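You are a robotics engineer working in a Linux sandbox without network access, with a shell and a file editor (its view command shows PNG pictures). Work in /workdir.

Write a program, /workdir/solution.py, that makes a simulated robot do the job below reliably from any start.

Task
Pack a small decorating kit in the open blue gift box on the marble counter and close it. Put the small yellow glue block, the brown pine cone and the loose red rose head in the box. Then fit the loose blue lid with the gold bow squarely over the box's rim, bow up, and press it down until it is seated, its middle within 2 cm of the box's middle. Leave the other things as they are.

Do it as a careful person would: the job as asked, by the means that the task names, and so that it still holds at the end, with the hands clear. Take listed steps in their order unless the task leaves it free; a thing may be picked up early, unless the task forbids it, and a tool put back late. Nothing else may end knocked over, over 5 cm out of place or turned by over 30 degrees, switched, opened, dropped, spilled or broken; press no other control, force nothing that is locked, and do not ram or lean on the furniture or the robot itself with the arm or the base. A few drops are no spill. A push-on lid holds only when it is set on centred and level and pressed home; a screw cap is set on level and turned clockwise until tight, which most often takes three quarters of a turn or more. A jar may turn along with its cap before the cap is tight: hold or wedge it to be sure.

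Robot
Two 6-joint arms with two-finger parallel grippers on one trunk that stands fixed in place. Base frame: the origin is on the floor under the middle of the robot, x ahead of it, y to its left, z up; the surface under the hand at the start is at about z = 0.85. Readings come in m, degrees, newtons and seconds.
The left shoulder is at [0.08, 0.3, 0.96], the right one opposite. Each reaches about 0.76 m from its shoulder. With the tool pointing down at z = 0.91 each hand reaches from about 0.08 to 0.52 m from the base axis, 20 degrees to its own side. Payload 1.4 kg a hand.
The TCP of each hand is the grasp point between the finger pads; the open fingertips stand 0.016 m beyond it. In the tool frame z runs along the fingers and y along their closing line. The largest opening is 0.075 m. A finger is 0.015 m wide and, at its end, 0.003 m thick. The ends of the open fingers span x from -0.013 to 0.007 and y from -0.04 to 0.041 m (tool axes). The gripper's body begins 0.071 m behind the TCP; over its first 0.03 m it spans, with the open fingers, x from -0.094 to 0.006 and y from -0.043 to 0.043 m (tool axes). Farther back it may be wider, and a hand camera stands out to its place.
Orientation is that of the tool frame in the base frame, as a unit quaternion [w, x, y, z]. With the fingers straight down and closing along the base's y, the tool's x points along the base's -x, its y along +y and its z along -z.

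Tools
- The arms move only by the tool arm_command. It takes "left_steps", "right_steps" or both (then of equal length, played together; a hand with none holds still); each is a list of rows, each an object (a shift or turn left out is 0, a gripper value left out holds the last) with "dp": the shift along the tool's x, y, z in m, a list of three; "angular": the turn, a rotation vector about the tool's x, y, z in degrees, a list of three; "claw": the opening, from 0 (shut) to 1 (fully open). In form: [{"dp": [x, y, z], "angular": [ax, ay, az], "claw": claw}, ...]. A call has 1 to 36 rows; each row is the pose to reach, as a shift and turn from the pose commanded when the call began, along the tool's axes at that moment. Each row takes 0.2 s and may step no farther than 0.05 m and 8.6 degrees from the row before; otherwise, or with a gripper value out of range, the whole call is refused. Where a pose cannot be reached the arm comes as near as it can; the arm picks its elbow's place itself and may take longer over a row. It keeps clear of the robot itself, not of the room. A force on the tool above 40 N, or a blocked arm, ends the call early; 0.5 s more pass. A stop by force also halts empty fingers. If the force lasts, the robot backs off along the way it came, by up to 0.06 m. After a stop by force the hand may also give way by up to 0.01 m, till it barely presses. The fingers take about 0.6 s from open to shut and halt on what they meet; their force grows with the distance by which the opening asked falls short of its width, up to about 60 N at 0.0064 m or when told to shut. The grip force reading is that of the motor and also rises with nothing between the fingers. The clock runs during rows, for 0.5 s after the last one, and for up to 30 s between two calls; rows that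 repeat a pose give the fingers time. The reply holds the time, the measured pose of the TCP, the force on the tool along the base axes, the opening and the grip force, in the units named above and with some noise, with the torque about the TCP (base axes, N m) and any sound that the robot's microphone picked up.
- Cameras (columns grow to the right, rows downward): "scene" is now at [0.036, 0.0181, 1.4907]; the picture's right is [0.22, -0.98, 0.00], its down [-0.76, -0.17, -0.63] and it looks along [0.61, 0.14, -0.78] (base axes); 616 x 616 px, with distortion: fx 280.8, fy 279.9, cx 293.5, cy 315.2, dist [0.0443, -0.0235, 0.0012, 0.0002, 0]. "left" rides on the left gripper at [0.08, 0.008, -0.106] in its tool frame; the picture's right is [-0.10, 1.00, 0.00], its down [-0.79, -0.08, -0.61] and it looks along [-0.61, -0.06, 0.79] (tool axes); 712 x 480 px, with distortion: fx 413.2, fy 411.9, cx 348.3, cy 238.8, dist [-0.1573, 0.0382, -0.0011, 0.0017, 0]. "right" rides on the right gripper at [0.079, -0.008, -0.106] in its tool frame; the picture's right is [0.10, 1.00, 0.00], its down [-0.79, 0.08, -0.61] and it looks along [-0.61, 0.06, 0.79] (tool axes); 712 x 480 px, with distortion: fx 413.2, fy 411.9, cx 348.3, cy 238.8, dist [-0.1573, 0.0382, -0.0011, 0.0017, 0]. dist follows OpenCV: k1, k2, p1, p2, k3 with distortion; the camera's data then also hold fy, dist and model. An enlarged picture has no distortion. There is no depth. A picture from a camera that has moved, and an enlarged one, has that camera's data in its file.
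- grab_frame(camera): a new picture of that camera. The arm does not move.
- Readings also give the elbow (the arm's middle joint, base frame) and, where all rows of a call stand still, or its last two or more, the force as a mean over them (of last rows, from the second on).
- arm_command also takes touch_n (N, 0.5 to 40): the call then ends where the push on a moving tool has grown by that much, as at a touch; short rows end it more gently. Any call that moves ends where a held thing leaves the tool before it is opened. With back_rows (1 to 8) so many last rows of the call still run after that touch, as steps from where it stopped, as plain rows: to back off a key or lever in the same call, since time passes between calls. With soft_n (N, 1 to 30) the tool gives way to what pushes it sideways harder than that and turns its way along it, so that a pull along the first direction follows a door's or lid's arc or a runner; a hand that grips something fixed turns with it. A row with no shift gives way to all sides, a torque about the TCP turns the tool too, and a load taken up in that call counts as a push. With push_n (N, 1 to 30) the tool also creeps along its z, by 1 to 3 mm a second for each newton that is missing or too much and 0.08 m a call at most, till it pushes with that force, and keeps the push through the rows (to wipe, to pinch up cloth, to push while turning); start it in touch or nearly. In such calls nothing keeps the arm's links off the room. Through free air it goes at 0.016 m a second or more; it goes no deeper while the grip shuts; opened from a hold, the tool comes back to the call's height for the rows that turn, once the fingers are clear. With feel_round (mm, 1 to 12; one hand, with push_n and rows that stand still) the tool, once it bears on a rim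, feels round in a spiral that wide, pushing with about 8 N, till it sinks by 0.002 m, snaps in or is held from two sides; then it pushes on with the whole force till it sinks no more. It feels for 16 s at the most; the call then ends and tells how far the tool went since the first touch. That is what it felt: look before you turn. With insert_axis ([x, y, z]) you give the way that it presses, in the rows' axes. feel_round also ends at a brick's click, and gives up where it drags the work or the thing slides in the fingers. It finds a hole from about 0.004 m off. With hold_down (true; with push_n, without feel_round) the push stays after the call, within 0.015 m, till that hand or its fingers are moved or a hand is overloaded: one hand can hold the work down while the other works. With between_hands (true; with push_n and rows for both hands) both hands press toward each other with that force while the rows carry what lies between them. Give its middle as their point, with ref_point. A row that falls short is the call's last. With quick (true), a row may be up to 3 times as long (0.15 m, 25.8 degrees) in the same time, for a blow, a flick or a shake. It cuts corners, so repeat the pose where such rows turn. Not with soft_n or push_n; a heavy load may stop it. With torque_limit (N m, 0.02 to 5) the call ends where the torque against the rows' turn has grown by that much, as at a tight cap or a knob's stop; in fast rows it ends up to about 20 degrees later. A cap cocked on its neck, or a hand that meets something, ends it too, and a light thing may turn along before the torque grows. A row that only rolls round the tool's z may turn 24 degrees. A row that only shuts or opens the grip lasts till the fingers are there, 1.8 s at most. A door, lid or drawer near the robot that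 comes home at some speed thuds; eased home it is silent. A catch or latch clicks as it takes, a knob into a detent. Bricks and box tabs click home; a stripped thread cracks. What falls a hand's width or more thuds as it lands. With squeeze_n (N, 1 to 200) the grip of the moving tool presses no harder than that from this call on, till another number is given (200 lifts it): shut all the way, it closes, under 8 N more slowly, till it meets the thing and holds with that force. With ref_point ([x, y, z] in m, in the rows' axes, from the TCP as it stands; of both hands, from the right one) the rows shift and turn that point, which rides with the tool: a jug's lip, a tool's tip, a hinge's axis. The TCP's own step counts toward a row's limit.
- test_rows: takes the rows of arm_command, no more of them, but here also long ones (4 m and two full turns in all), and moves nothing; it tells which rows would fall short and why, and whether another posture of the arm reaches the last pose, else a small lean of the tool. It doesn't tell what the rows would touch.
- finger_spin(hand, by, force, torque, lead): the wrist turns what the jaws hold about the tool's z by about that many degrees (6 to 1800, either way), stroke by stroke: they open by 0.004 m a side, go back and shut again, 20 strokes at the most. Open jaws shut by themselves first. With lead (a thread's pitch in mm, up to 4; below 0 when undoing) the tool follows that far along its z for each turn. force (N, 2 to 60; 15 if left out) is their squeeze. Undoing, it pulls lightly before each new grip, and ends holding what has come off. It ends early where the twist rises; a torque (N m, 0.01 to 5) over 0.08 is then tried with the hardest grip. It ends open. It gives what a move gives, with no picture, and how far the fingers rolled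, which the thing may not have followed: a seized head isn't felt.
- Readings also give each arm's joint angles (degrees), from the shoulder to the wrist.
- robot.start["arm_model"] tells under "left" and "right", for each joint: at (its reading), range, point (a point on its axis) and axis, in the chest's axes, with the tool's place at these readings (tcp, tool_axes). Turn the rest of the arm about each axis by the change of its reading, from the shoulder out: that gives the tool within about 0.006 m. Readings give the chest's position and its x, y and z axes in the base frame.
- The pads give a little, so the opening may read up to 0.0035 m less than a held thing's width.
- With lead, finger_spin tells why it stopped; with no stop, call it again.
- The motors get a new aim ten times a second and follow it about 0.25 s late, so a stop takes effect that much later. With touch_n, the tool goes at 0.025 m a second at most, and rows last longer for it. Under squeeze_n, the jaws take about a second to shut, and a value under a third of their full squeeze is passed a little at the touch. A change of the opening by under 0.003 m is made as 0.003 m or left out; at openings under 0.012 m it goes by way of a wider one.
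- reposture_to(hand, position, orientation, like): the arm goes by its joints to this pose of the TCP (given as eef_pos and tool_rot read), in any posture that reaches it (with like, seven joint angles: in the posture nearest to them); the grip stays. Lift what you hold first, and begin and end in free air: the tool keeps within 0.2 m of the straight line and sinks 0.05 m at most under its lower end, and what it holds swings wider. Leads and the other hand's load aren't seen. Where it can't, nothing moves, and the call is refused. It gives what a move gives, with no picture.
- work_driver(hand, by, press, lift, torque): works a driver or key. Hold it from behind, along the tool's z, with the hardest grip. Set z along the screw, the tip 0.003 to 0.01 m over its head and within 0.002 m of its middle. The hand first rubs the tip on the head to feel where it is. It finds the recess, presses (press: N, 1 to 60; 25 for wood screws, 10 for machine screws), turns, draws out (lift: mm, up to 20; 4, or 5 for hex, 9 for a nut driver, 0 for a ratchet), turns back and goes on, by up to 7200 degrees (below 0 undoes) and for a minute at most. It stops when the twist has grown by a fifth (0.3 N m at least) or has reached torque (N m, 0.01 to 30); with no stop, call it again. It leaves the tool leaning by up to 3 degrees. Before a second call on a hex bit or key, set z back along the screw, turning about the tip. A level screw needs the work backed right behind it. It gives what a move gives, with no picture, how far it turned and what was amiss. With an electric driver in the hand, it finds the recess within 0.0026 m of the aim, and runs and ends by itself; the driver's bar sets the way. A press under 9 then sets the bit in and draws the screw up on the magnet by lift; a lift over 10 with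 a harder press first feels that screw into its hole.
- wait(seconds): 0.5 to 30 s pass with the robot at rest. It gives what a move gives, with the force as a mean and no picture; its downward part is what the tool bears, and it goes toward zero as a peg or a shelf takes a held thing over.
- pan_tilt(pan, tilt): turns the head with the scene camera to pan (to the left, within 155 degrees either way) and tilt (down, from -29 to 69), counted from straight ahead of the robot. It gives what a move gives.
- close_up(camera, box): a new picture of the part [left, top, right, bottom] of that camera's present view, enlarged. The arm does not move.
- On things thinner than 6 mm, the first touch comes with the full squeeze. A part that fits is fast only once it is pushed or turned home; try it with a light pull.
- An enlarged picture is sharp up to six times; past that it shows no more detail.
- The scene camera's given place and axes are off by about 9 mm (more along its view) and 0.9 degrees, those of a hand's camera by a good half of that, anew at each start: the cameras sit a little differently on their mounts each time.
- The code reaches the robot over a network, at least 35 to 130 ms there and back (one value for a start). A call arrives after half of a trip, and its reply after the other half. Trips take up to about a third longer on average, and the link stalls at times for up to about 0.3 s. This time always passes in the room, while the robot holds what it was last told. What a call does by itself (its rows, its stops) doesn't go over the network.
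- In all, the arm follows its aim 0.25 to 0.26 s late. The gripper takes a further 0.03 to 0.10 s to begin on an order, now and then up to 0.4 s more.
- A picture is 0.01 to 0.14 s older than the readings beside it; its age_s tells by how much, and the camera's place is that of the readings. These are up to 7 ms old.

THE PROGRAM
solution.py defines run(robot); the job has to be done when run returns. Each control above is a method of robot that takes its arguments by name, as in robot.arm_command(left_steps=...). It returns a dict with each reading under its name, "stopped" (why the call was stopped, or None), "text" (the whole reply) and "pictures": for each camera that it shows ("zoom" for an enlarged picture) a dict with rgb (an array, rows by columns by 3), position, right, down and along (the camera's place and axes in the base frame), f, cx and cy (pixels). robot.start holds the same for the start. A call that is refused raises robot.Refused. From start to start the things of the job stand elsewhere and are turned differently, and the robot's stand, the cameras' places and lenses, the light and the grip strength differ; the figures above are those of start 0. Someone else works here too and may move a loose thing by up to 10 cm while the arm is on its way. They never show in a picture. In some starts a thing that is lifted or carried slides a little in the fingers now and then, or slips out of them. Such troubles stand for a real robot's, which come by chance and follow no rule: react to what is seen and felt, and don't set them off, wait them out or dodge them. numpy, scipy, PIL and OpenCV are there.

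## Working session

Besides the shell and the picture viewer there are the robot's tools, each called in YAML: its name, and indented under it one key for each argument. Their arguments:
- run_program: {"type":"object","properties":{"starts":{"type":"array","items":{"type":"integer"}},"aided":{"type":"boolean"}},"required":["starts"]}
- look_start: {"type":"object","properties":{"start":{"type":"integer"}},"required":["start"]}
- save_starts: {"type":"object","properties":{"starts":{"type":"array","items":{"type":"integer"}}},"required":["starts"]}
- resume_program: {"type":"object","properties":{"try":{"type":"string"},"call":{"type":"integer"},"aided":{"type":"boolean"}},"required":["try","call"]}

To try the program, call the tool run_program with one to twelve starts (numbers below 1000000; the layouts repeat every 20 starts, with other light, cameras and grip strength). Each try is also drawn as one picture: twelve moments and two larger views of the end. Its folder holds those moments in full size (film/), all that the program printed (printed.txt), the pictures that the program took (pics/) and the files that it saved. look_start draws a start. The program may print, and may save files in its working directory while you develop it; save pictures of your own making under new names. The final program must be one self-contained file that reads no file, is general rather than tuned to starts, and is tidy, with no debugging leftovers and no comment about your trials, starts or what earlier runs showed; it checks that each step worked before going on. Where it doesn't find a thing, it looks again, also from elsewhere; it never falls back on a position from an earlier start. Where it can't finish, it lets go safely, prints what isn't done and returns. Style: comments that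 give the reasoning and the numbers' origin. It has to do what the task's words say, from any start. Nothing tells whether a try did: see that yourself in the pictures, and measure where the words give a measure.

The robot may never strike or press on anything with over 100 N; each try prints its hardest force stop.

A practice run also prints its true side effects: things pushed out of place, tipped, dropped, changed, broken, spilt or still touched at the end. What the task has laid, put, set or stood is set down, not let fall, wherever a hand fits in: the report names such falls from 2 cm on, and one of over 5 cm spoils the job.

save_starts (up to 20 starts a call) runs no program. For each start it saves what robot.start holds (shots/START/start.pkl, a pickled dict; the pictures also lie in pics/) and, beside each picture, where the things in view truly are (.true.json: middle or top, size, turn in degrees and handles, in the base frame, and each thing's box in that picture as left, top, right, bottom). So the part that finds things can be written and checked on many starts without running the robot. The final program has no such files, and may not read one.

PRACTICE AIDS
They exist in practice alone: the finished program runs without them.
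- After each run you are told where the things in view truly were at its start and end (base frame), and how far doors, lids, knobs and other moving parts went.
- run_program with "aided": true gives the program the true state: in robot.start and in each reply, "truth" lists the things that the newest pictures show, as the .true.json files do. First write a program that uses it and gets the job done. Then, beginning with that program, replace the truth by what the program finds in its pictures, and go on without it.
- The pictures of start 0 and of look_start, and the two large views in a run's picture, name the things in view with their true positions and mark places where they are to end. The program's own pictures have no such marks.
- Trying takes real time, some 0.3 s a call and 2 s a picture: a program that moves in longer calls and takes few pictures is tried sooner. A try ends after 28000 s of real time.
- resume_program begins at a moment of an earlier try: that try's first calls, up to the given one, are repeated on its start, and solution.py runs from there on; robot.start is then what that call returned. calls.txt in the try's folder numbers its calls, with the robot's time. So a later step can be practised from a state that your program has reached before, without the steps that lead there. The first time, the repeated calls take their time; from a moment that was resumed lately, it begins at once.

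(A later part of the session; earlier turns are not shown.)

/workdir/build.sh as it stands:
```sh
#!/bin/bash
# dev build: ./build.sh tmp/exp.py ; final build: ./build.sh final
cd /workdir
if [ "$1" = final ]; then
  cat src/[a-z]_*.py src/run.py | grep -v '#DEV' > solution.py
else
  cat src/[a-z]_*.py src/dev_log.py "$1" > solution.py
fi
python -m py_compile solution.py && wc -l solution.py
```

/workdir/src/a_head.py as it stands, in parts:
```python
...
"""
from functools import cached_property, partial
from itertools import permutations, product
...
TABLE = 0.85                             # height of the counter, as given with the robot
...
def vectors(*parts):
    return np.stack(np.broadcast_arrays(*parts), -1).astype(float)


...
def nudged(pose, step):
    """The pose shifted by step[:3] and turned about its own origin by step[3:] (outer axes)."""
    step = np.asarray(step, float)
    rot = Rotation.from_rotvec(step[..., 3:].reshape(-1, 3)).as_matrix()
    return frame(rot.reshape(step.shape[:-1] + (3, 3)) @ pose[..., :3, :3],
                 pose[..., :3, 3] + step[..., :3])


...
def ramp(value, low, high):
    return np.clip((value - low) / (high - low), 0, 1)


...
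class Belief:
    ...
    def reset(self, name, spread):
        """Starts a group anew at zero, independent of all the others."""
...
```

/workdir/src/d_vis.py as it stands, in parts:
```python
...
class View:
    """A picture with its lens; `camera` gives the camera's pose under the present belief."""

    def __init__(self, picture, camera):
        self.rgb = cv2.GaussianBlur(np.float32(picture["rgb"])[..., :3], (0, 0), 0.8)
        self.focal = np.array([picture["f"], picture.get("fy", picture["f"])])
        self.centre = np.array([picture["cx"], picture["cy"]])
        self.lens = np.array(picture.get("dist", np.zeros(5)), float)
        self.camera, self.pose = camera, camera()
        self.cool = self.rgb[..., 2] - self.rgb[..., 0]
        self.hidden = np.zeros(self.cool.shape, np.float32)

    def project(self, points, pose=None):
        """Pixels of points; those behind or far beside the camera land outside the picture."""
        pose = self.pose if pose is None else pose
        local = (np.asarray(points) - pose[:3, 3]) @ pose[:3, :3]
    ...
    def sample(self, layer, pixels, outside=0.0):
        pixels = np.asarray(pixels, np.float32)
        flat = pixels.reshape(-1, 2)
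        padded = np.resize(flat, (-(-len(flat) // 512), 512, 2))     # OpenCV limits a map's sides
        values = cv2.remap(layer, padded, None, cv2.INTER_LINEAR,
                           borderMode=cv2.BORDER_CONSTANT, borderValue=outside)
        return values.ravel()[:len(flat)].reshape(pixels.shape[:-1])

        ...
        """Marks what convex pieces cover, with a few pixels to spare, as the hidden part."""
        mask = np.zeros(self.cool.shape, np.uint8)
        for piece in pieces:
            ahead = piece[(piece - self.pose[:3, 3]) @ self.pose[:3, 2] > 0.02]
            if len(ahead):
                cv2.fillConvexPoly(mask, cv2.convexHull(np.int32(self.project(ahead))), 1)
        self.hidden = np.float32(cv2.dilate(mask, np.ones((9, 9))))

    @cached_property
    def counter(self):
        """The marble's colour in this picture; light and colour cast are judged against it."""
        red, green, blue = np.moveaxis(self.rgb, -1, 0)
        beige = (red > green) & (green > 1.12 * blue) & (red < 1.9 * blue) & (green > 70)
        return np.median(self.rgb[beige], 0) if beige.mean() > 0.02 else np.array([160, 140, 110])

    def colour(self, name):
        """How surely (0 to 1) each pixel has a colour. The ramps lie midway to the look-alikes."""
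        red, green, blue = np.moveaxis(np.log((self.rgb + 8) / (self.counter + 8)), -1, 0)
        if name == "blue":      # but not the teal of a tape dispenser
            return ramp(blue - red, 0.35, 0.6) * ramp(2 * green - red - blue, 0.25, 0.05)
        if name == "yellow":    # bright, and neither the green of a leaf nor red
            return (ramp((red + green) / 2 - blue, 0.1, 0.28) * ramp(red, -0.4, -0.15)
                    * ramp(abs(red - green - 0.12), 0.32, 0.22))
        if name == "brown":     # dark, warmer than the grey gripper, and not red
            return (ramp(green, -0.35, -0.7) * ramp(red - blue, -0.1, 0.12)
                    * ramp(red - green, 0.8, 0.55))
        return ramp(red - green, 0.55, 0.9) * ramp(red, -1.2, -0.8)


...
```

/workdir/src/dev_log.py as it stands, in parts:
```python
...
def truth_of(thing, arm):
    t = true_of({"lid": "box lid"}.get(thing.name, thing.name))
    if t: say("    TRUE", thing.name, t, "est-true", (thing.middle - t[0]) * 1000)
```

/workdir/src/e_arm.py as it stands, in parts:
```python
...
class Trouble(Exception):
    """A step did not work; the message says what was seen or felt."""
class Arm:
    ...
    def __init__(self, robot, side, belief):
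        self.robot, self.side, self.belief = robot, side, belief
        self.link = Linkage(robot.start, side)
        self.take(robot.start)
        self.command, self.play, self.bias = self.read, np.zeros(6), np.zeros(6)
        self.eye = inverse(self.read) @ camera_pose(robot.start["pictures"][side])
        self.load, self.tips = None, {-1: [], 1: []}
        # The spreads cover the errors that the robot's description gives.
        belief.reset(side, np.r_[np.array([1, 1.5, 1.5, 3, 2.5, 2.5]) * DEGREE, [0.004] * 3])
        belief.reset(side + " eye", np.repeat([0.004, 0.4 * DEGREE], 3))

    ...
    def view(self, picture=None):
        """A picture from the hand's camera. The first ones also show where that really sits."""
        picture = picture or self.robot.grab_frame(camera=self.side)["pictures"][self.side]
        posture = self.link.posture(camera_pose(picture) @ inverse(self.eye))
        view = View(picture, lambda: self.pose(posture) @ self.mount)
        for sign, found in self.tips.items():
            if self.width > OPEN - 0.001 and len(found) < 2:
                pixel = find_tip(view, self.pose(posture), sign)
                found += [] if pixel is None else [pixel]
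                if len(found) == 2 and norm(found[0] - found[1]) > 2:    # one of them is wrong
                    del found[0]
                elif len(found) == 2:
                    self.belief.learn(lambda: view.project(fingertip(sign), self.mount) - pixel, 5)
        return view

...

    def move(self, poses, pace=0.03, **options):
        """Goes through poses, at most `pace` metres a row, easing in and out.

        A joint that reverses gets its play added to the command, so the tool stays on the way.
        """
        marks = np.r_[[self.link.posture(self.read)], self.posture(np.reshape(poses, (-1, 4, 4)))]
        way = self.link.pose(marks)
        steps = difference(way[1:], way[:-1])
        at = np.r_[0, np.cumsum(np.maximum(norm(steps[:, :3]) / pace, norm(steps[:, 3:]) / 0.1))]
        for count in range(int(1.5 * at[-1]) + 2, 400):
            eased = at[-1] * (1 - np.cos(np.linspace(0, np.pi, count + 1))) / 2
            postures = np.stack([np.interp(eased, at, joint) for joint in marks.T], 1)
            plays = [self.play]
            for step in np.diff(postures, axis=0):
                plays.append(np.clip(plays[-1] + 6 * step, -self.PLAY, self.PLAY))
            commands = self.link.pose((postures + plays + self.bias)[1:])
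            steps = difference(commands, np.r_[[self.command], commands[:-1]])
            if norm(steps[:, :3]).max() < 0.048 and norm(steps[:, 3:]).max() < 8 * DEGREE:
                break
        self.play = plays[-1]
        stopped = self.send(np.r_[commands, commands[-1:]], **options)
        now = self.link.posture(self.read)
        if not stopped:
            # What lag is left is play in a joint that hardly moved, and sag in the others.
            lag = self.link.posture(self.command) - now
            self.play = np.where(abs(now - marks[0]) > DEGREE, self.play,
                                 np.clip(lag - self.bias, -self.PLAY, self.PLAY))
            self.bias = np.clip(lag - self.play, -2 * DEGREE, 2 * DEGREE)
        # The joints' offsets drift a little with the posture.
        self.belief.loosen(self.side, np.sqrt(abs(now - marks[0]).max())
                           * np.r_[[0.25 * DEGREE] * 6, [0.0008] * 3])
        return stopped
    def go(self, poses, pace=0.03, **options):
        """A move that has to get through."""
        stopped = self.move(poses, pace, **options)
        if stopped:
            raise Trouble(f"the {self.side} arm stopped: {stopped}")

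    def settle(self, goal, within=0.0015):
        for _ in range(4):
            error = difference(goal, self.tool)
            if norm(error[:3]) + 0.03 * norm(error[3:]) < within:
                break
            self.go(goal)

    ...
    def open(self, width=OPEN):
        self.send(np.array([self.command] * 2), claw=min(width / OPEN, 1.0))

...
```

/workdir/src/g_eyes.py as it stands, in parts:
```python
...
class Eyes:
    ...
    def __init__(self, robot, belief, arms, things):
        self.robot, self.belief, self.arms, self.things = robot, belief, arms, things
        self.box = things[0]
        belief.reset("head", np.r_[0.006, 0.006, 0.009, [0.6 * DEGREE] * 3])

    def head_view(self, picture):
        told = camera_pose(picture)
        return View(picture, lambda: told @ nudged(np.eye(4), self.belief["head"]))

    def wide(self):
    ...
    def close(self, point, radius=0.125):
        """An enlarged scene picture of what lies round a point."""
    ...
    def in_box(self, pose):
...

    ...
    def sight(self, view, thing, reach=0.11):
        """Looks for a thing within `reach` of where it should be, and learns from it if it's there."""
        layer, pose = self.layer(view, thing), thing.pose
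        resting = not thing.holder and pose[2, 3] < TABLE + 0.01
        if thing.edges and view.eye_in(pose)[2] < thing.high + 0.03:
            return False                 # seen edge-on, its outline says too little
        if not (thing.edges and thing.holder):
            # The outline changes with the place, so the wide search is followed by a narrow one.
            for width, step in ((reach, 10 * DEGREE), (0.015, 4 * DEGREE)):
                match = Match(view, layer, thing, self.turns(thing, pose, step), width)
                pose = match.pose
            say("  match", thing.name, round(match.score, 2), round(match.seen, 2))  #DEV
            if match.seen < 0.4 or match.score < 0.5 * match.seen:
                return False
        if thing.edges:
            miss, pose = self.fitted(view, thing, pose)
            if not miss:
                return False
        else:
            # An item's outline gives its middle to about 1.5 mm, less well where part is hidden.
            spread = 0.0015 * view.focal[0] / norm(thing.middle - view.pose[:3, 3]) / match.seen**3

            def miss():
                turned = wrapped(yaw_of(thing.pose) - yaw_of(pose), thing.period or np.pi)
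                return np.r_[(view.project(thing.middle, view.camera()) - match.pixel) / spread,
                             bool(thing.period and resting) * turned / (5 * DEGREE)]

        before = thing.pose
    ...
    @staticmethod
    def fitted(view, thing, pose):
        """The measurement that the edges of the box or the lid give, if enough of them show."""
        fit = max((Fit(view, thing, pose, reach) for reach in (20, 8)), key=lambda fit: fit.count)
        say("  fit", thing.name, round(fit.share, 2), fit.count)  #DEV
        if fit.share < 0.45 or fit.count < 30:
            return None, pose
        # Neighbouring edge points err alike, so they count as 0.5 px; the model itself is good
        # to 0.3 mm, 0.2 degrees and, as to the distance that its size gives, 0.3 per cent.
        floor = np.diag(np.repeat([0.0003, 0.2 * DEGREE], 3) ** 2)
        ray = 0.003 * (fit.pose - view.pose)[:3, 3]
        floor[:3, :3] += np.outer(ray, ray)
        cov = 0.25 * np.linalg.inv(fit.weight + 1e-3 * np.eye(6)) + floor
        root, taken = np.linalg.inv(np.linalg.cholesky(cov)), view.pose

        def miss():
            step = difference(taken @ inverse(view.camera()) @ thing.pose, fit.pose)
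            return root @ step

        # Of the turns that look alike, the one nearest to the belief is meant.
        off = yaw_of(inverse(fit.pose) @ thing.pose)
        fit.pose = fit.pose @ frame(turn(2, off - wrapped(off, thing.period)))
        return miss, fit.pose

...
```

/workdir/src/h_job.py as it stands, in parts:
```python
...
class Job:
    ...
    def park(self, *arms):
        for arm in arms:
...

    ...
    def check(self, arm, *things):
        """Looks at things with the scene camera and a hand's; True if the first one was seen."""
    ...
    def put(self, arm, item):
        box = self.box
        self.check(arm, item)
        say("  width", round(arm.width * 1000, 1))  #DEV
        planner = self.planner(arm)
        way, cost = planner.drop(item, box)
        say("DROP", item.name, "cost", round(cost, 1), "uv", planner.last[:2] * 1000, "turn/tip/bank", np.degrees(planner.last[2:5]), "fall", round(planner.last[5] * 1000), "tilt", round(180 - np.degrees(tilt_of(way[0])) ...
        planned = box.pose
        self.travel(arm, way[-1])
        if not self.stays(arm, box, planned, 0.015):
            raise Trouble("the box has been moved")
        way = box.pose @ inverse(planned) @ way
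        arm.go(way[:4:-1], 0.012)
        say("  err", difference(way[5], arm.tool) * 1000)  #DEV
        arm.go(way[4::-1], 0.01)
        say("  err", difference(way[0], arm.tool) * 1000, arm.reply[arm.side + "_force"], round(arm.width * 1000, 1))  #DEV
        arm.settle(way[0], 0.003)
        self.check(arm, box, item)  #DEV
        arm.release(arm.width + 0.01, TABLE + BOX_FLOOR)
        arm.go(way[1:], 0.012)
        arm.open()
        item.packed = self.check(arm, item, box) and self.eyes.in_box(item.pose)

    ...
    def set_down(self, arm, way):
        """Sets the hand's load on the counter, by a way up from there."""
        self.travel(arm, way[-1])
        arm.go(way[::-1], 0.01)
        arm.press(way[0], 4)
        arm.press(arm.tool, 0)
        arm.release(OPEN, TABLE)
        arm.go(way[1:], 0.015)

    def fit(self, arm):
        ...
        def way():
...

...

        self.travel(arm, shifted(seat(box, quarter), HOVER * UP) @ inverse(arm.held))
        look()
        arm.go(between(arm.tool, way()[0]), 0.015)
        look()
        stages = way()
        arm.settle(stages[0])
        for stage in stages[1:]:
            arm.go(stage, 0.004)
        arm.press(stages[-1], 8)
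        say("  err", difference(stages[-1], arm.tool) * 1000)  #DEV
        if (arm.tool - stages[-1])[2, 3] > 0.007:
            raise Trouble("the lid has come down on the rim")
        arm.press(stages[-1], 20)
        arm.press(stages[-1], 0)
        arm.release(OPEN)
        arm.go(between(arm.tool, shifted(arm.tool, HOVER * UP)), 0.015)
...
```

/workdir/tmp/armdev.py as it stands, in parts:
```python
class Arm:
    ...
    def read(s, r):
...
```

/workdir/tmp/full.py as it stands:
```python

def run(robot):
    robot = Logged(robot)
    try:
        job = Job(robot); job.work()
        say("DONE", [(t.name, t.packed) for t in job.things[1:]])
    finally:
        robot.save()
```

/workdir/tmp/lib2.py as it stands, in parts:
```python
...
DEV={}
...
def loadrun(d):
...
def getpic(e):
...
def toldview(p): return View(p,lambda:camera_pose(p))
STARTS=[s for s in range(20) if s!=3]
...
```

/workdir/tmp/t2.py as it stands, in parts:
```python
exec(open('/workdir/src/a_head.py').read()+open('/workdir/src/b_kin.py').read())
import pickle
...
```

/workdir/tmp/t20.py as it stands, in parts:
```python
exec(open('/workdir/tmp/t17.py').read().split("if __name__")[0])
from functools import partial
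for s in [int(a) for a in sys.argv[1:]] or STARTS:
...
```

```bash
cd /workdir; sed -n '20,175p' runs/011_start1/printed.txt | grep -v "fit " | cut -c1-150 | sed 's/ miss .*//' | head -150
```

```text
[ 17 sz]   match gift box 0.9 1.0
[ 17 sz]   saw gift box [461.8 -14.4 850. ] 4.8 moved [ 0.3 -0.4  0. ]
[ 17 sz]   match gift box 0.58 0.99
[ 17 sz]   saw gift box [467.3 -12.4 850. ] 5.1 moved [5.5 2.  0. ]
[ 17 sz]     TRUE gift box ([0.467, -0.007, 0.898], -175.0, 0, [0.85, 0.947]) est-true [ 0.3 -5.4  0.3]
[ 20 sz]   match gift box 0.56 0.51
[ 20 sz]   saw gift box [467.3 -12.5 850. ] 5.1 moved [-0.  -0.1  0. ]
[ 20 sz]   match gift box 0.86 1.0
[ 20 sz]   saw gift box [468.9 -10.1 850. ] 5.1 moved [1.6 2.4 0. ]
[ 20 sz]     TRUE gift box ([0.467, -0.007, 0.898], -175.0, 0, [0.85, 0.947]) est-true [ 1.9 -3.1  0.3]
[ 20 sz] PICK glue block cost 0.1 2.8 width 74 tilt 25
[ 23 sz]   match glue block 0.82 0.96
[ 23 sz]   saw glue block [ 420.9 -133.2  850. ] -21.1 moved [ 0. -0.  0.]
[ 23 sz]   match glue block 0.76 1.0
[ 23 sz]   saw glue block [ 420.6 -132.4  850. ] -20.1 moved [-0.3  0.8  0. ]
[ 23 sz]     TRUE glue block ([0.42, -0.129, 0.861], -20.0, 0, [0.85, 0.872]) est-true [ 0.6 -3.4  0. ]
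[ 26 sz]   match glue block 0.34 0.36
[ 26 sz]   match glue block 0.86 1.0
[ 26 sz]   saw glue block [ 420.6 -132.4  850. ] -20.9 moved [0. 0. 0.]
[ 26 sz]     TRUE glue block ([0.42, -0.129, 0.861], -20.0, 0, [0.85, 0.872]) est-true [ 0.6 -3.4  0. ]
[ 27 sz]   err [-1.1  1.  -0.2 -8.7  2.7  2.8]
[ 27 sz]   err [-1.1  1.  -0.2 -8.7  2.7  2.8]
[ 29 sz]   width 39.4 12.4
[ 32 sz]   match glue block 0.26 0.22
[ 32 sz]   match glue block 0.33 0.79
[ 32 sz]     TRUE glue block ([0.38, -0.138, 0.99], -21.0, 1, [0.979, 1.002]) est-true [-0.1 -6.5  0.4]
[ 32 sz]   width 39.4
[ 32 sz] DROP glue block cost 2.9 uv [31.  11.9] turn/tip/bank [-30.4   4.4   1.4] fall 2 tilt 29
[ 35 sz]   match gift box 0.72 0.83
[ 35 sz]   saw gift box [469.1  -9.7 850. ] 5.0 moved [ 0.2 -0.1  0. ]
[ 35 sz]   match gift box 0.11 0.37
[ 35 sz]     TRUE gift box ([0.467, -0.007, 0.898], -175.0, 0, [0.85, 0.947]) est-true [ 2.1 -2.7  0.3]
[ 36 sz]   err [-0.5  0.8  1.8  0.9  4.5  3.1]
[ 37 sz]   err [-1.3 -1.3 -1.7  1.9  2.6  1. ] [0.9, 0.9, 1.3] 39.4
[ 39 sz]   match gift box 0.38 0.37
[ 39 sz]     TRUE gift box ([0.467, -0.007, 0.899], -175.0, 0, [0.85, 0.947]) est-true [ 2.1 -2.7 -0.7]
[ 40 sz]   match glue block 0.25 0.02
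[ 40 sz]   match glue block 0.0 0.0
[ 40 sz]     TRUE glue block ([0.5, 0.008, 0.868], -84.0, 5, [0.855, 0.881]) est-true [-0.5 -2.2  2.5]
[ 45 sz]   match glue block 0.39 0.49
[ 45 sz]   saw glue block [501.1   5.  854. ] -83.3 moved [ 0.7 -1.1  0. ]
[ 45 sz]   match glue block 0.53 0.6
[ 45 sz]   saw glue block [502.1   5.2 854. ] -83.3 moved [1.  0.2 0. ]
[ 45 sz]     TRUE glue block ([0.5, 0.008, 0.865], -85.0, 0, [0.854, 0.876]) est-true [ 2.1 -2.8  0. ]
[ 46 sz]   match gift box 0.7 0.82
[ 46 sz]   saw gift box [468.9  -9.3 850. ] 5.1 moved [ 0.1 -0.   0. ]
[ 46 sz]   match gift box 0.0 0.79
[ 46 sz]     TRUE gift box ([0.468, -0.007, 0.899], -175.0, 0, [0.85, 0.947]) est-true [ 0.9 -2.3 -0.7]
[ 47 sz]   match pine cone 0.0 0.0
[ 49 sz]   match pine cone 0.65 1.0
[ 49 sz]   saw pine cone [ 629.1 -176.9  850. ] 0.0 moved [0. 0. 0.]
[ 49 sz] PICK pine cone cost 0.4 2.8 width 74 tilt 29
[ 52 sz]   match pine cone 0.69 1.0
[ 52 sz]   saw pine cone [ 629.1 -176.9  850. ] 0.0 moved [0. 0. 0.]
[ 52 sz]   match pine cone 0.75 1.0
[ 52 sz]   saw pine cone [ 629.3 -176.7  850. ] 0.0 moved [0.2 0.3 0. ]
[ 52 sz]     TRUE pine cone ([0.63, -0.172, 0.878], -174.0, 0, [0.85, 0.906]) est-true [-0.7 -4.7  0. ]
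[ 55 sz]   match pine cone 0.58 1.0
[ 55 sz]   saw pine cone [ 629.3 -176.7  850. ] 0.0 moved [0. 0. 0.]
[ 55 sz]   match pine cone 0.79 1.0
[ 55 sz]   saw pine cone [ 629.3 -176.7  850. ] 0.0 moved [0. 0. 0.]
[ 55 sz]     TRUE pine cone ([0.63, -0.172, 0.878], -174.0, 0, [0.85, 0.906]) est-true [-0.7 -4.7  0. ]
[ 56 sz]   err [  2.6   1.8   1.6   4.9 -11.3   5. ]
[ 60 sz]   err [ 0.2  0.   4.  -0.7 -5.2  3.7]
[ 62 sz]   width 37.7 12.3
[ 65 sz]   match pine cone 0.34 0.53
[ 65 sz]   saw pine cone [ 579.  -184.9  970.2] 0.2 moved [-0.   1.1 -0.6]
[ 65 sz]   match pine cone 0.58 0.9
[ 65 sz]   saw pine cone [ 579.2 -184.7  971.3] 0.2 moved [0.3 0.2 1.2]
[ 65 sz]     TRUE pine cone ([0.579, -0.183, 0.999], -173.0, 6, [0.968, 1.03]) est-true [-1.8 -2.   0.3]
[ 65 sz]   width 37.1
[ 65 sz] DROP pine cone cost 2.8 uv [-12.5  20.1] turn/tip/bank [-25.5  -4.3   1.9] fall 2 tilt 26
[ 68 sz]   match gift box 0.65 0.67
[ 68 sz]   saw gift box [469.   -9.2 850. ] 5.1 moved [ 0.1 -0.   0. ]
[ 68 sz]   match gift box 0.2 0.81
[ 68 sz]     TRUE gift box ([0.468, -0.007, 0.899], -175.0, 0, [0.85, 0.947]) est-true [ 1.  -2.2 -0.7]
[ 69 sz]   err [ 1.2 -1.3  2.   6.1 -8.4  0.3]
[ 70 sz]   err [-0.7 -0.3 -4.3 -4.9  8.2 -0. ] [0.0, -1.0, 1.7] 37.1
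[ 76 sz]   match gift box 0.42 0.53
[ 76 sz]   saw gift box [469.1  -9.2 850. ] 5.2 moved [0. 0. 0.]
[ 76 sz]     TRUE gift box ([0.468, -0.007, 0.898], -175.0, 0, [0.85, 0.947]) est-true [ 1.1 -2.2  0.3]
[ 77 sz]   match pine cone 0.38 0.95
[ 77 sz]   match pine cone 0.23 1.0
[ 77 sz]     TRUE pine cone ([0.456, 0.011, 0.883], -156.0, 3, [0.853, 0.913]) est-true [ 2.2 -2.1  2.1]
[ 82 sz]   match pine cone 0.49 0.83
[ 82 sz]   saw pine cone [464.1  12.3 854. ] 17.4 moved [7.8 2.7 0. ]
[ 82 sz]   match pine cone 0.5 0.76
[ 82 sz]   saw pine cone [464.7  12.  854. ] 17.4 moved [ 0.6 -0.2  0. ]
[ 82 sz]     TRUE pine cone ([0.456, 0.013, 0.882], -156.0, 0, [0.854, 0.91]) est-true [ 8.7 -1.   0. ]
[ 83 sz]   match gift box 0.61 0.61
[ 83 sz]   saw gift box [467.9  -9.4 850. ] 5.2 moved [0.1 0.  0. ]
[ 83 sz]   match gift box 0.39 0.39
[ 83 sz]     TRUE gift box ([0.468, -0.007, 0.898], -175.0, 0, [0.85, 0.947]) est-true [-0.1 -2.4  0.3]
[ 84 sz]   match rose head 0.0 0.0
[ 86 sz]   match rose head 0.78 1.0
[ 86 sz]   saw rose head [ 510.1 -184.   850. ] 0.0 moved [ 0. -0.  0.]
[ 86 sz] PICK rose head cost 0.1 0.4 width 75 tilt 10
[ 89 sz]   match rose head 0.78 1.0
[ 89 sz]   saw rose head [ 510.1 -184.   850. ] 0.0 moved [0. 0. 0.]
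[ 89 sz]   match rose head 0.82 1.0
[ 89 sz]   saw rose head [ 509.9 -183.9  850. ] 0.0 moved [-0.3  0.2  0. ]
[ 89 sz]     TRUE rose head ([0.51, -0.176, 0.867], -89.0, 0, [0.85, 0.885]) est-true [-0.1 -7.9  0. ]
[ 92 sz]   match rose head 0.78 1.0
[ 92 sz]   saw rose head [ 509.9 -183.9  850. ] 0.0 moved [0. 0. 0.]
[ 92 sz]   match rose head 0.81 1.0
[ 92 sz]   saw rose head [ 510.  -183.8  850. ] 0.0 moved [0.1 0.1 0. ]
[ 92 sz]     TRUE rose head ([0.51, -0.176, 0.867], -89.0, 0, [0.85, 0.885]) est-true [-0.  -7.8  0. ]
[ 93 sz]   err [-2.1 -0.6 -2.3  4.4  8.8  2.2]
[ 94 sz]   err [-0.9  0.4 -0.4  5.3  4.9 -2.1]
[ 96 sz]   width 32.6 3.9
[ 99 sz]   match rose head 0.38 0.53
[ 99 sz]   saw rose head [ 483.8 -189.7  975.8] -0.3 moved [-0.2 -0.6  0.5]
[ 99 sz]   match rose head 0.72 0.95
[ 99 sz]   saw rose head [ 484.7 -191.1  976.3] -0.3 moved [ 0.9 -1.3  0.5]
[ 99 sz]     TRUE rose head ([0.484, -0.184, 0.993], -90.0, 6, [0.973, 1.013]) est-true [-0.7 -7.8  0.2]
[ 99 sz]   width 32.6
[ 99 sz] DROP rose head cost 0.2 uv [ -1.2 -30. ] turn/tip/bank [52.3 -1.3 -1.8] fall 0 tilt 9
[102 sz]   match gift box 0.89 1.0
[102 sz]   saw gift box [468.   -9.2 850. ] 5.2 moved [ 0.1 -0.   0. ]
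[102 sz]   match gift box 0.5 0.84
[102 sz]   saw gift box [468.4  -9.2 850. ] 5.2 moved [ 0.4 -0.   0. ]
[102 sz]     TRUE gift box ([0.468, -0.007, 0.898], -175.0, 0, [0.85, 0.947]) est-true [ 0.4 -2.2  0.3]
[103 sz]   err [-0.5 -0.5  1.8  1.4 -0.5 -5.5]
[104 sz]   err [-0.6 -0.1 -5.3 -6.6 11.1  0.7] [0.8, 1.4, 3.9] 32.6
[109 sz]   match gift box 0.66 0.86
[109 sz]   saw gift box [468.4  -9.2 850. ] 5.2 moved [-0.  0.  0.]
[109 sz]     TRUE gift box ([0.468, -0.007, 0.899], -175.0, 0, [0.85, 0.947]) est-true [ 0.4 -2.2 -0.7]
[110 sz]   match rose head 0.0 0.0
[110 sz]   match rose head 0.0 0.0
[110 sz]     TRUE rose head ([0.465, -0.034, 0.872], -13.0, 1, [0.854, 0.889]) est-true [ 6.  -4.5 -1.6]
[115 sz]   match rose head 0.31 0.6
[115 sz]   saw rose head [471.6 -39.5 854. ] 77.5 moved [-0.  -0.7  0. ]
[115 sz]   match rose head 0.23 0.25
[115 sz]     TRUE rose head ([0.463, -0.034, 0.871], -16.0, 0, [0.854, 0.889]) est-true [ 8.6 -5.5  0. ]
[116 sz]   match gift box 0.88 1.0
[116 sz]   saw gift box [468.4  -9.1 850. ] 5.2 moved [ 0. -0.  0.]
[116 sz]   match gift box 0.48 1.0
[116 sz]     TRUE gift box ([0.467, -0.007, 0.898], -175.0, 0, [0.85, 0.947]) est-true [ 1.4 -2.1  0.3]
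[117 sz]   match gift box 0.88 1.0
[117 sz]   saw gift box [468.4  -9.1 850. ] 5.2 moved [ 0. -0.  0.]
[118 sz]   match lid 0.87 1.0
```

```bash
cd /workdir; ls runs/011_start1/pics | tr '\n' ' '; cat mont.py
```

```text
000_left.json 000_left.png 000_right.json 000_right.png 000_scene.json 000_scene.png 002_left.json 002_left.png 006_right.json 006_right.png 010_scene.json 010_scene.png 011_zoom.json 011_zoom.png 012_zoom.json 012_zoom.png 013_zoom.json 013_zoom.png 014_zoom.json 014_zoom.png 015_zoom.json 015_zoom.png 016_zoom.json 016_zoom.png 019_right.json 019_right.png 020_zoom.json 020_zoom.png 022_right.json 022_right.png 023_zoom.json 023_zoom.png 026_right.json 026_right.png 027_zoom.json 027_zoom.png 029_right.json 029_right.png 030_zoom.json 030_zoom.png 037_right.json 037_right.png 038_zoom.json 038_zoom.png 041_right.json 041_right.png 042_zoom.json 042_zoom.png 046_right.json 046_right.png 047_zoom.json 047_zoom.png 048_zoom.json 048_zoom.png 053_right.json 053_right.png 054_zoom.json 054_zoom.png 055_zoom.json 055_zoom.png 056_zoom.json 056_zoom.png 059_zoom.json 059_zoom.png 062_right.json 062_right.png 063_zoom.json 063_zoom.png 065_right.json 065_right.png 066_zoom.json 066_zoom.png 077_right.json 077_right.png 078_zoom.json 078_zoom.png 081_right.json 081_right.png 082_zoom.json 082_zoom.png 090_right.json 090_right.png 091_zoom.json 091_zoom.png 092_zoom.json 092_zoom.png 097_right.json 097_right.png 098_zoom.json 098_zoom.png 099_zoom.json 099_zoom.png 100_zoom.json 100_zoom.png 103_zoom.json 103_zoom.png 106_right.json 106_right.png 107_zoom.json 107_zoom.png 109_right.json 109_right.png 110_zoom.json 110_zoom.png 117_right.json 117_right.png 118_zoom.json 118_zoom.png 121_right.json 121_right.png 122_zoom.json 122_zoom.png 129_right.json 129_right.png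 130_zoom.json 130_zoom.png 131_zoom.json 131_zoom.png 135_right.json 135_right.png 136_zoom.json 136_zoom.png 137_zoom.json 137_zoom.png 138_zoom.json 138_zoom.png 139_zoom.json 139_zoom.png 143_left.json 143_left.png 144_zoom.json 144_zoom.png 147_left.json 147_left.png 148_zoom.json 148_zoom.png 150_left.json 150_left.png 151_zoom.json 151_zoom.png 159_left.json 159_left.png 160_zoom.json 160_zoom.png 163_zoom.json 163_zoom.png 164_left.json 164_left.png 166_zoom.json 166_zoom.png 167_left.json 167_left.png 183_zoom.json 183_zoom.png 184_zoom.json 184_zoom.png import sys
from PIL import Image, ImageDraw
def mont(files,out,cols=3,scale=1.0):
    ims=[Image.open(f).convert('RGB') for f in files]
    w=max(i.width for i in ims);h=max(i.height for i in ims)
    rows=(len(ims)+cols-1)//cols
    M=Image.new('RGB',(w*cols,h*rows))
    for k,im in enumerate(ims):
        ImageDraw.Draw(im).text((4,4),'/'.join(files[k].split('/')[-3:]),fill=(255,0,255))
        M.paste(im,((k%cols)*w,(k//cols)*h))
    if scale!=1: M=M.resize((int(M.width*scale),int(M.height*scale)),Image.LANCZOS)
    M.save(out)
if __name__=='__main__':
    mont(sys.argv[3:],'/workdir/tmp/m.png',int(sys.argv[1]),float(sys.argv[2]))
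```

```bash
cd /workdir/runs/011_start1/pics; python /workdir/mont.py 4 0.55 037_right.png 041_right.png 046_right.png 053_right.png 077_right.png 081_right.png 090_right.png 097_right.png 117_right.png 121_right.png 129_right.png 135_right.png
```

```text
(no output)
```

View /workdir/tmp/m.png

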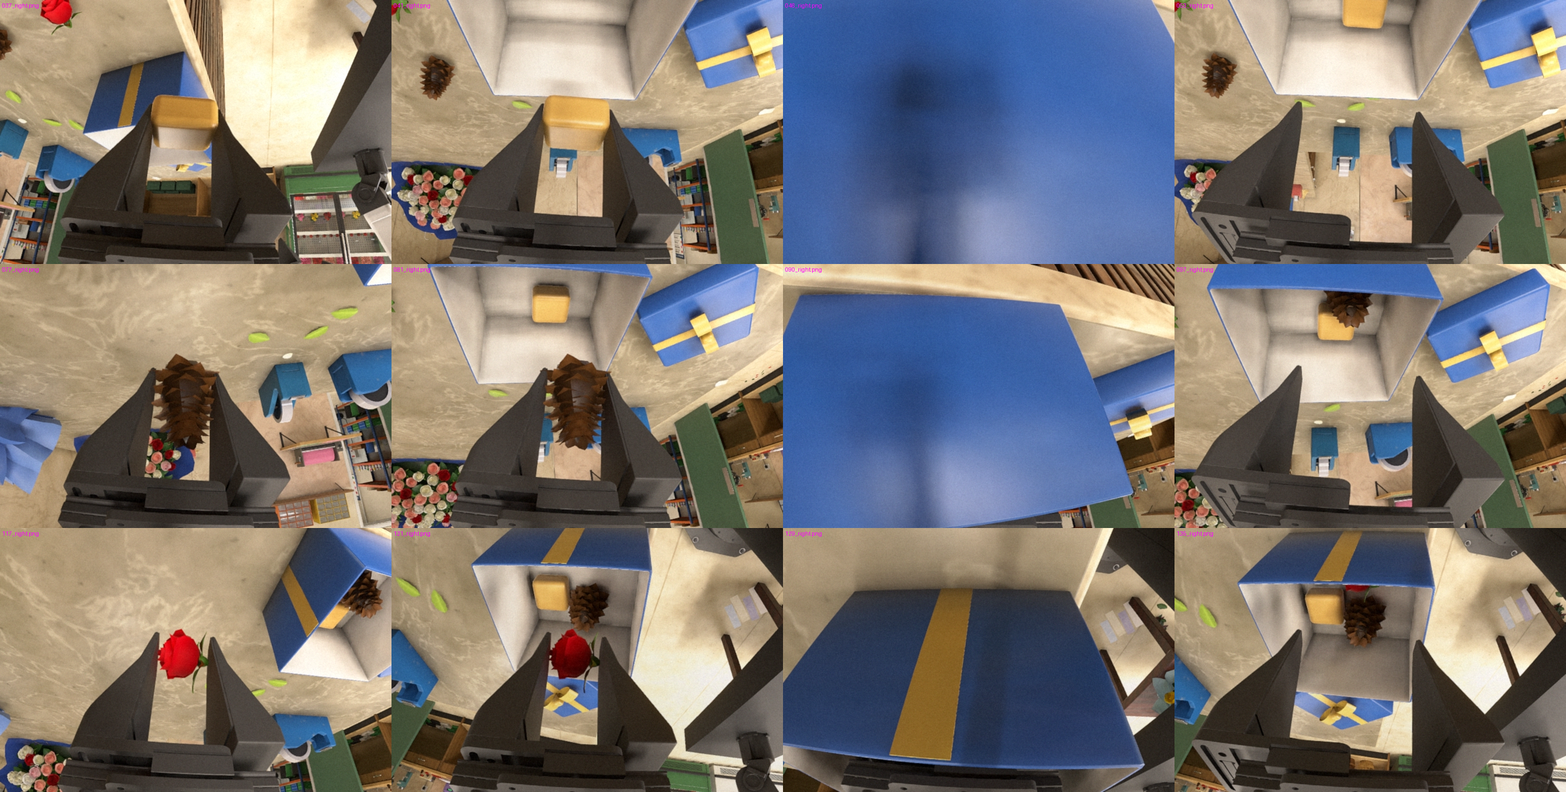

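```bash
cd /workdir; python - <<'EOF'
p='src/d_vis.py'; s=open(p).read()
s=s.replace('''    """A picture with its lens; `camera` gives the camera's pose under the present belief."""

    def __init__(self, picture, camera):
''','''    """A picture with its lens; `camera` gives the camera's pose under the present belief.

    Light and colour cast are judged against `marble`, the counter's colour in this camera.
    """

    def __init__(self, picture, camera, marble=None):
''')
s=s.replace('''        self.hidden = np.zeros(self.cool.shape, np.float32)

    def project''','''        self.hidden = np.zeros(self.cool.shape, np.float32)
        self.marble = self.counter_colour() if marble is None else marble

    def project''')
a=s.index("    @cached_property\n    def counter"); b=s.index("    def colour(self, name)")
s=s[:a]+'''    def counter_colour(self):
        """The median of the beige pixels on the counter; None if too little of it is in view."""
        pixels = self.project(vectors(*np.mgrid[0.46:0.8:0.01, -0.4:0.5:0.01], TABLE))
        red, green, blue = rgb = np.array([self.sample(self.rgb[..., k], pixels) for k in range(3)])
        beige = (red > green) & (green > 1.12 * blue) & (red < 1.9 * blue) & (green > 70)
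        return np.median(rgb[:, beige], 1) if beige.sum() > 150 else None

'''+s[b:]
s=s.replace('''        red, green, blue = np.moveaxis(np.log((self.rgb + 8) / (self.counter + 8)), -1, 0)
''','''        marble = np.float32([160, 140, 110] if self.marble is None else self.marble)
        red, green, blue = np.moveaxis(np.log((self.rgb + 8) / (marble + 8)), -1, 0)
''')
s=s.replace("ramp(red, -0.4, -0.15)","ramp(red, -0.65, -0.4)")
open(p,'w').write(s)
p='src/a_head.py'; s=open(p).read()
s=s.replace("import cached_property, partial","import partial")
open(p,'w').write(s)

p='src/e_arm.py'; s=open(p).read()
s=s.replace("self.load, self.tips = None, {-1: [], 1: []}","self.load, self.marble, self.tips = None, None, {-1: [], 1: []}")
s=s.replace('''        view = View(picture, lambda: self.pose(posture) @ self.mount)
''','''        view = View(picture, lambda: self.pose(posture) @ self.mount, self.marble)
        self.marble = view.marble
''')
s=s.replace('''    def move(self, poses, pace=0.03, **options):''','''    def move(self, poses, pace=0.03, touching=False, **options):''')
s=s.replace('''        A joint that reverses gets its play added to the command, so the tool stays on the way.
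''','''        A joint that reverses gets its play added to the command, so the tool stays on the way.
        Its lag at the end corrects the next move, unless the tool may be `touching` something.
''')
s=s.replace("        if not stopped:\n            # What lag","        if not stopped and not touching:\n            # What lag")
open(p,'w').write(s)

p='src/g_eyes.py'; s=open(p).read()
s=s.replace('''        belief.reset("head",''','''        self.whole, self.marble = None, None
        belief.reset("head",''')
s=s.replace('''        return View(picture, lambda: told @ nudged(np.eye(4), self.belief["head"]))
''','''        view = View(picture, lambda: told @ nudged(np.eye(4), self.belief["head"]), self.marble)
        self.marble = view.marble
        return view
''')
s=s.replace('''        if not (thing.edges and thing.holder):
''','''        share = 0.45
        if not (thing.edges and thing.holder):
''')
s=s.replace('''            if match.seen < 0.4 or match.score < 0.5 * match.seen:
                return False
        if thing.edges:
            miss, pose = self.fitted(view, thing, pose)
''','''            if match.seen < 0.4 or match.score < 0.5 * match.seen:
                if not thing.edges:
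                    return False
                # From above, the box shows hardly any blue; then nearly all its edges must fit.
                pose, share = thing.pose, 0.7
        if thing.edges:
            miss, pose = self.fitted(view, thing, pose, share)
''')
s=s.replace("def fitted(view, thing, pose):","def fitted(view, thing, pose, share):").replace("fit.share < 0.45 or","fit.share < share or")
open(p,'w').write(s)

p='src/h_job.py'; s=open(p).read()
s=s.replace('''        arm.go(way[4::-1], 0.01)
''','''        arm.go(way[4::-1], 0.01, touching=True)
''')
s=s.replace('''        arm.settle(way[0], 0.003)
        self.check(arm, box, item)  #DEV
''','''        if (arm.tool - way[0])[2, 3] > 0.012:
            raise Trouble("the hand does not get down into the box")
        self.eyes.close(box.middle); truth_of(item, arm); truth_of(box, arm)  #DEV
''')
s=s.replace("            arm.go(stage, 0.004)","            arm.go(stage, 0.004, touching=True)")
s=s.replace("        arm.go(way[::-1], 0.01)\n        arm.press","        arm.go(way[::-1], 0.01, touching=True)\n        arm.press")
s=s.replace("        item.packed = self.check(arm, item, box) and self.eyes.in_box(item.pose)","        item.packed = self.check(arm, item) and self.eyes.in_box(item.pose)\n        self.park(arm) if False else None  #DEV")
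s=s.replace("\n        self.park(arm) if False else None  #DEV","")
open(p,'w').write(s)
EOF
cat > tmp/t21.py <<'EOF'
exec(open('/workdir/tmp/lib2.py').read())
for s in STARTS:
    st=pickle.load(open(f'/workdir/shots/{s}/start.pkl','rb'))
    print(s,[ (toldview(st['pictures'][c]).marble) for c in ('scene','left','right')])
log,pics=loadrun('/workdir/runs/011_start1')
for e in pics:
    if e['cam']!='scene': print(os.path.basename(e['file']),toldview(getpic(e)).marble)
EOF
python tmp/t21.py; ./build.sh tmp/full.py
```

```text
0 [array([152.07, 133.87, 103.6 ], dtype=float32), None, array([149.89, 130.71,  97.25], dtype=float32)]
1 [array([179.44, 159.41, 124.33], dtype=float32), array([158.13, 142.17, 113.42], dtype=float32), array([186.45, 165.58, 132.95], dtype=float32)]
2 [array([118.53, 101.9 ,  80.18], dtype=float32), array([122.37, 113.83,  93.69], dtype=float32), array([199.18, 177.47, 143.12], dtype=float32)]
4 [array([185.03, 163.89, 129.82], dtype=float32), None, array([188.52, 163.95, 130.81], dtype=float32)]
5 [array([163.53, 150.55, 116.29], dtype=float32), None, array([160.46, 143.58, 115.71], dtype=float32)]
6 [array([128.54, 112.29,  88.85], dtype=float32), array([166.77, 156.86, 125.9 ], dtype=float32), array([153.77, 135.12, 110.66], dtype=float32)]
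7 [array([141.24, 118.66,  92.95], dtype=float32), array([111.48,  97.17,  78.4 ], dtype=float32), None]
8 [array([163.49, 136.97, 104.92], dtype=float32), array([165.17, 145.91, 114.75], dtype=float32), array([154.75, 136.46, 109.97], dtype=float32)]
9 [array([160.67, 133.29, 100.28], dtype=float32), array([154.92, 134.8 , 102.03], dtype=float32), array([168.5 , 142.2 , 113.39], dtype=float32)]
10 [array([146.13, 126.67,  96.3 ], dtype=float32), array([140.61, 120.  ,  90.36], dtype=float32), array([171.91, 142.25, 104.98], dtype=float32)]
11 [array([163.84, 143.76, 113.82], dtype=float32), None, array([162.06, 141.83, 110.1 ], dtype=float32)]
12 [array([141.96, 129.2 , 107.64], dtype=float32), array([122.44, 106.32,  85.98], dtype=float32), array([164.59, 141.12, 111.33], dtype=float32)]
13 [array([165.35, 147.28, 116.21], dtype=float32), array([165.07, 148.93, 119.32], dtype=float32), array([147.81, 131.49, 102.13], dtype=float32)]
14 [array([143.82, 127.59, 100.43], dtype=float32), array([131.99, 112.35,  85.34], dtype=float32), array([184.57, 165.98, 137.38], dtype=float32)]
15 [array([165.28, 147.3 , 113.87], dtype=float32), array([120.34, 108.89,  84.45], dtype=float32), array([189.6 , 168.  , 141.05], dtype=float32)]
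16 [array([148.69, 133.02, 101.91], dtype=float32), array([143.  , 130.58, 100.97], dtype=float32), array([182.33, 171.56, 141.05], dtype=float32)]
17 [array([169.57, 147.58, 116.34], dtype=float32), array([157.33, 132.28, 101.55], dtype=float32), array([210.18, 185.63, 151.57], dtype=float32)]
18 [array([130.01, 113.65,  90.38], dtype=float32), array([128.04, 115.58,  93.61], dtype=float32), array([178.14, 156.05, 127.72], dtype=float32)]
19 [array([152.08, 132.01, 102.38], dtype=float32), array([145.37, 130.27, 102.26], dtype=float32), array([172.21, 152.9 , 130.51], dtype=float32)]
002_left.png [158.06 141.84 114.78]
006_right.png [203.8  180.21 144.99]
019_right.png [200.59 178.71 146.18]
022_right.png [198.07 175.44 140.14]
026_right.png [176.86 155.76 123.55]
029_right.png [156.87 137.65 108.41]
037_right.png [184.23 162.99 130.16]
041_right.png [188.02 166.72 133.35]
046_right.png None
053_right.png [191.9  169.89 135.97]
062_right.png [171.75 151.27 119.53]
065_right.png [183.94 161.96 129.18]
077_right.png [184.79 163.39 129.86]
081_right.png [192.74 170.69 137.25]
090_right.png None
097_right.png [188.5  167.09 134.37]
106_right.png [188.09 166.79 134.16]
109_right.png [170.25 150.41 120.08]
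117_right.png [188.2  166.18 133.4 ]
121_right.png [172.72 153.16 122.6 ]
129_right.png None
135_right.png [171.85 152.3  121.9 ]
143_left.png [158.28 142.01 115.25]
147_left.png [165.94 148.16 119.28]
150_left.png [170.48 153.1  124.61]
159_left.png [143.04 129.46 106.89]
164_left.png [159.42 142.55 116.75]
167_left.png [159.18 142.53 117.15]
1629 solution.py
```

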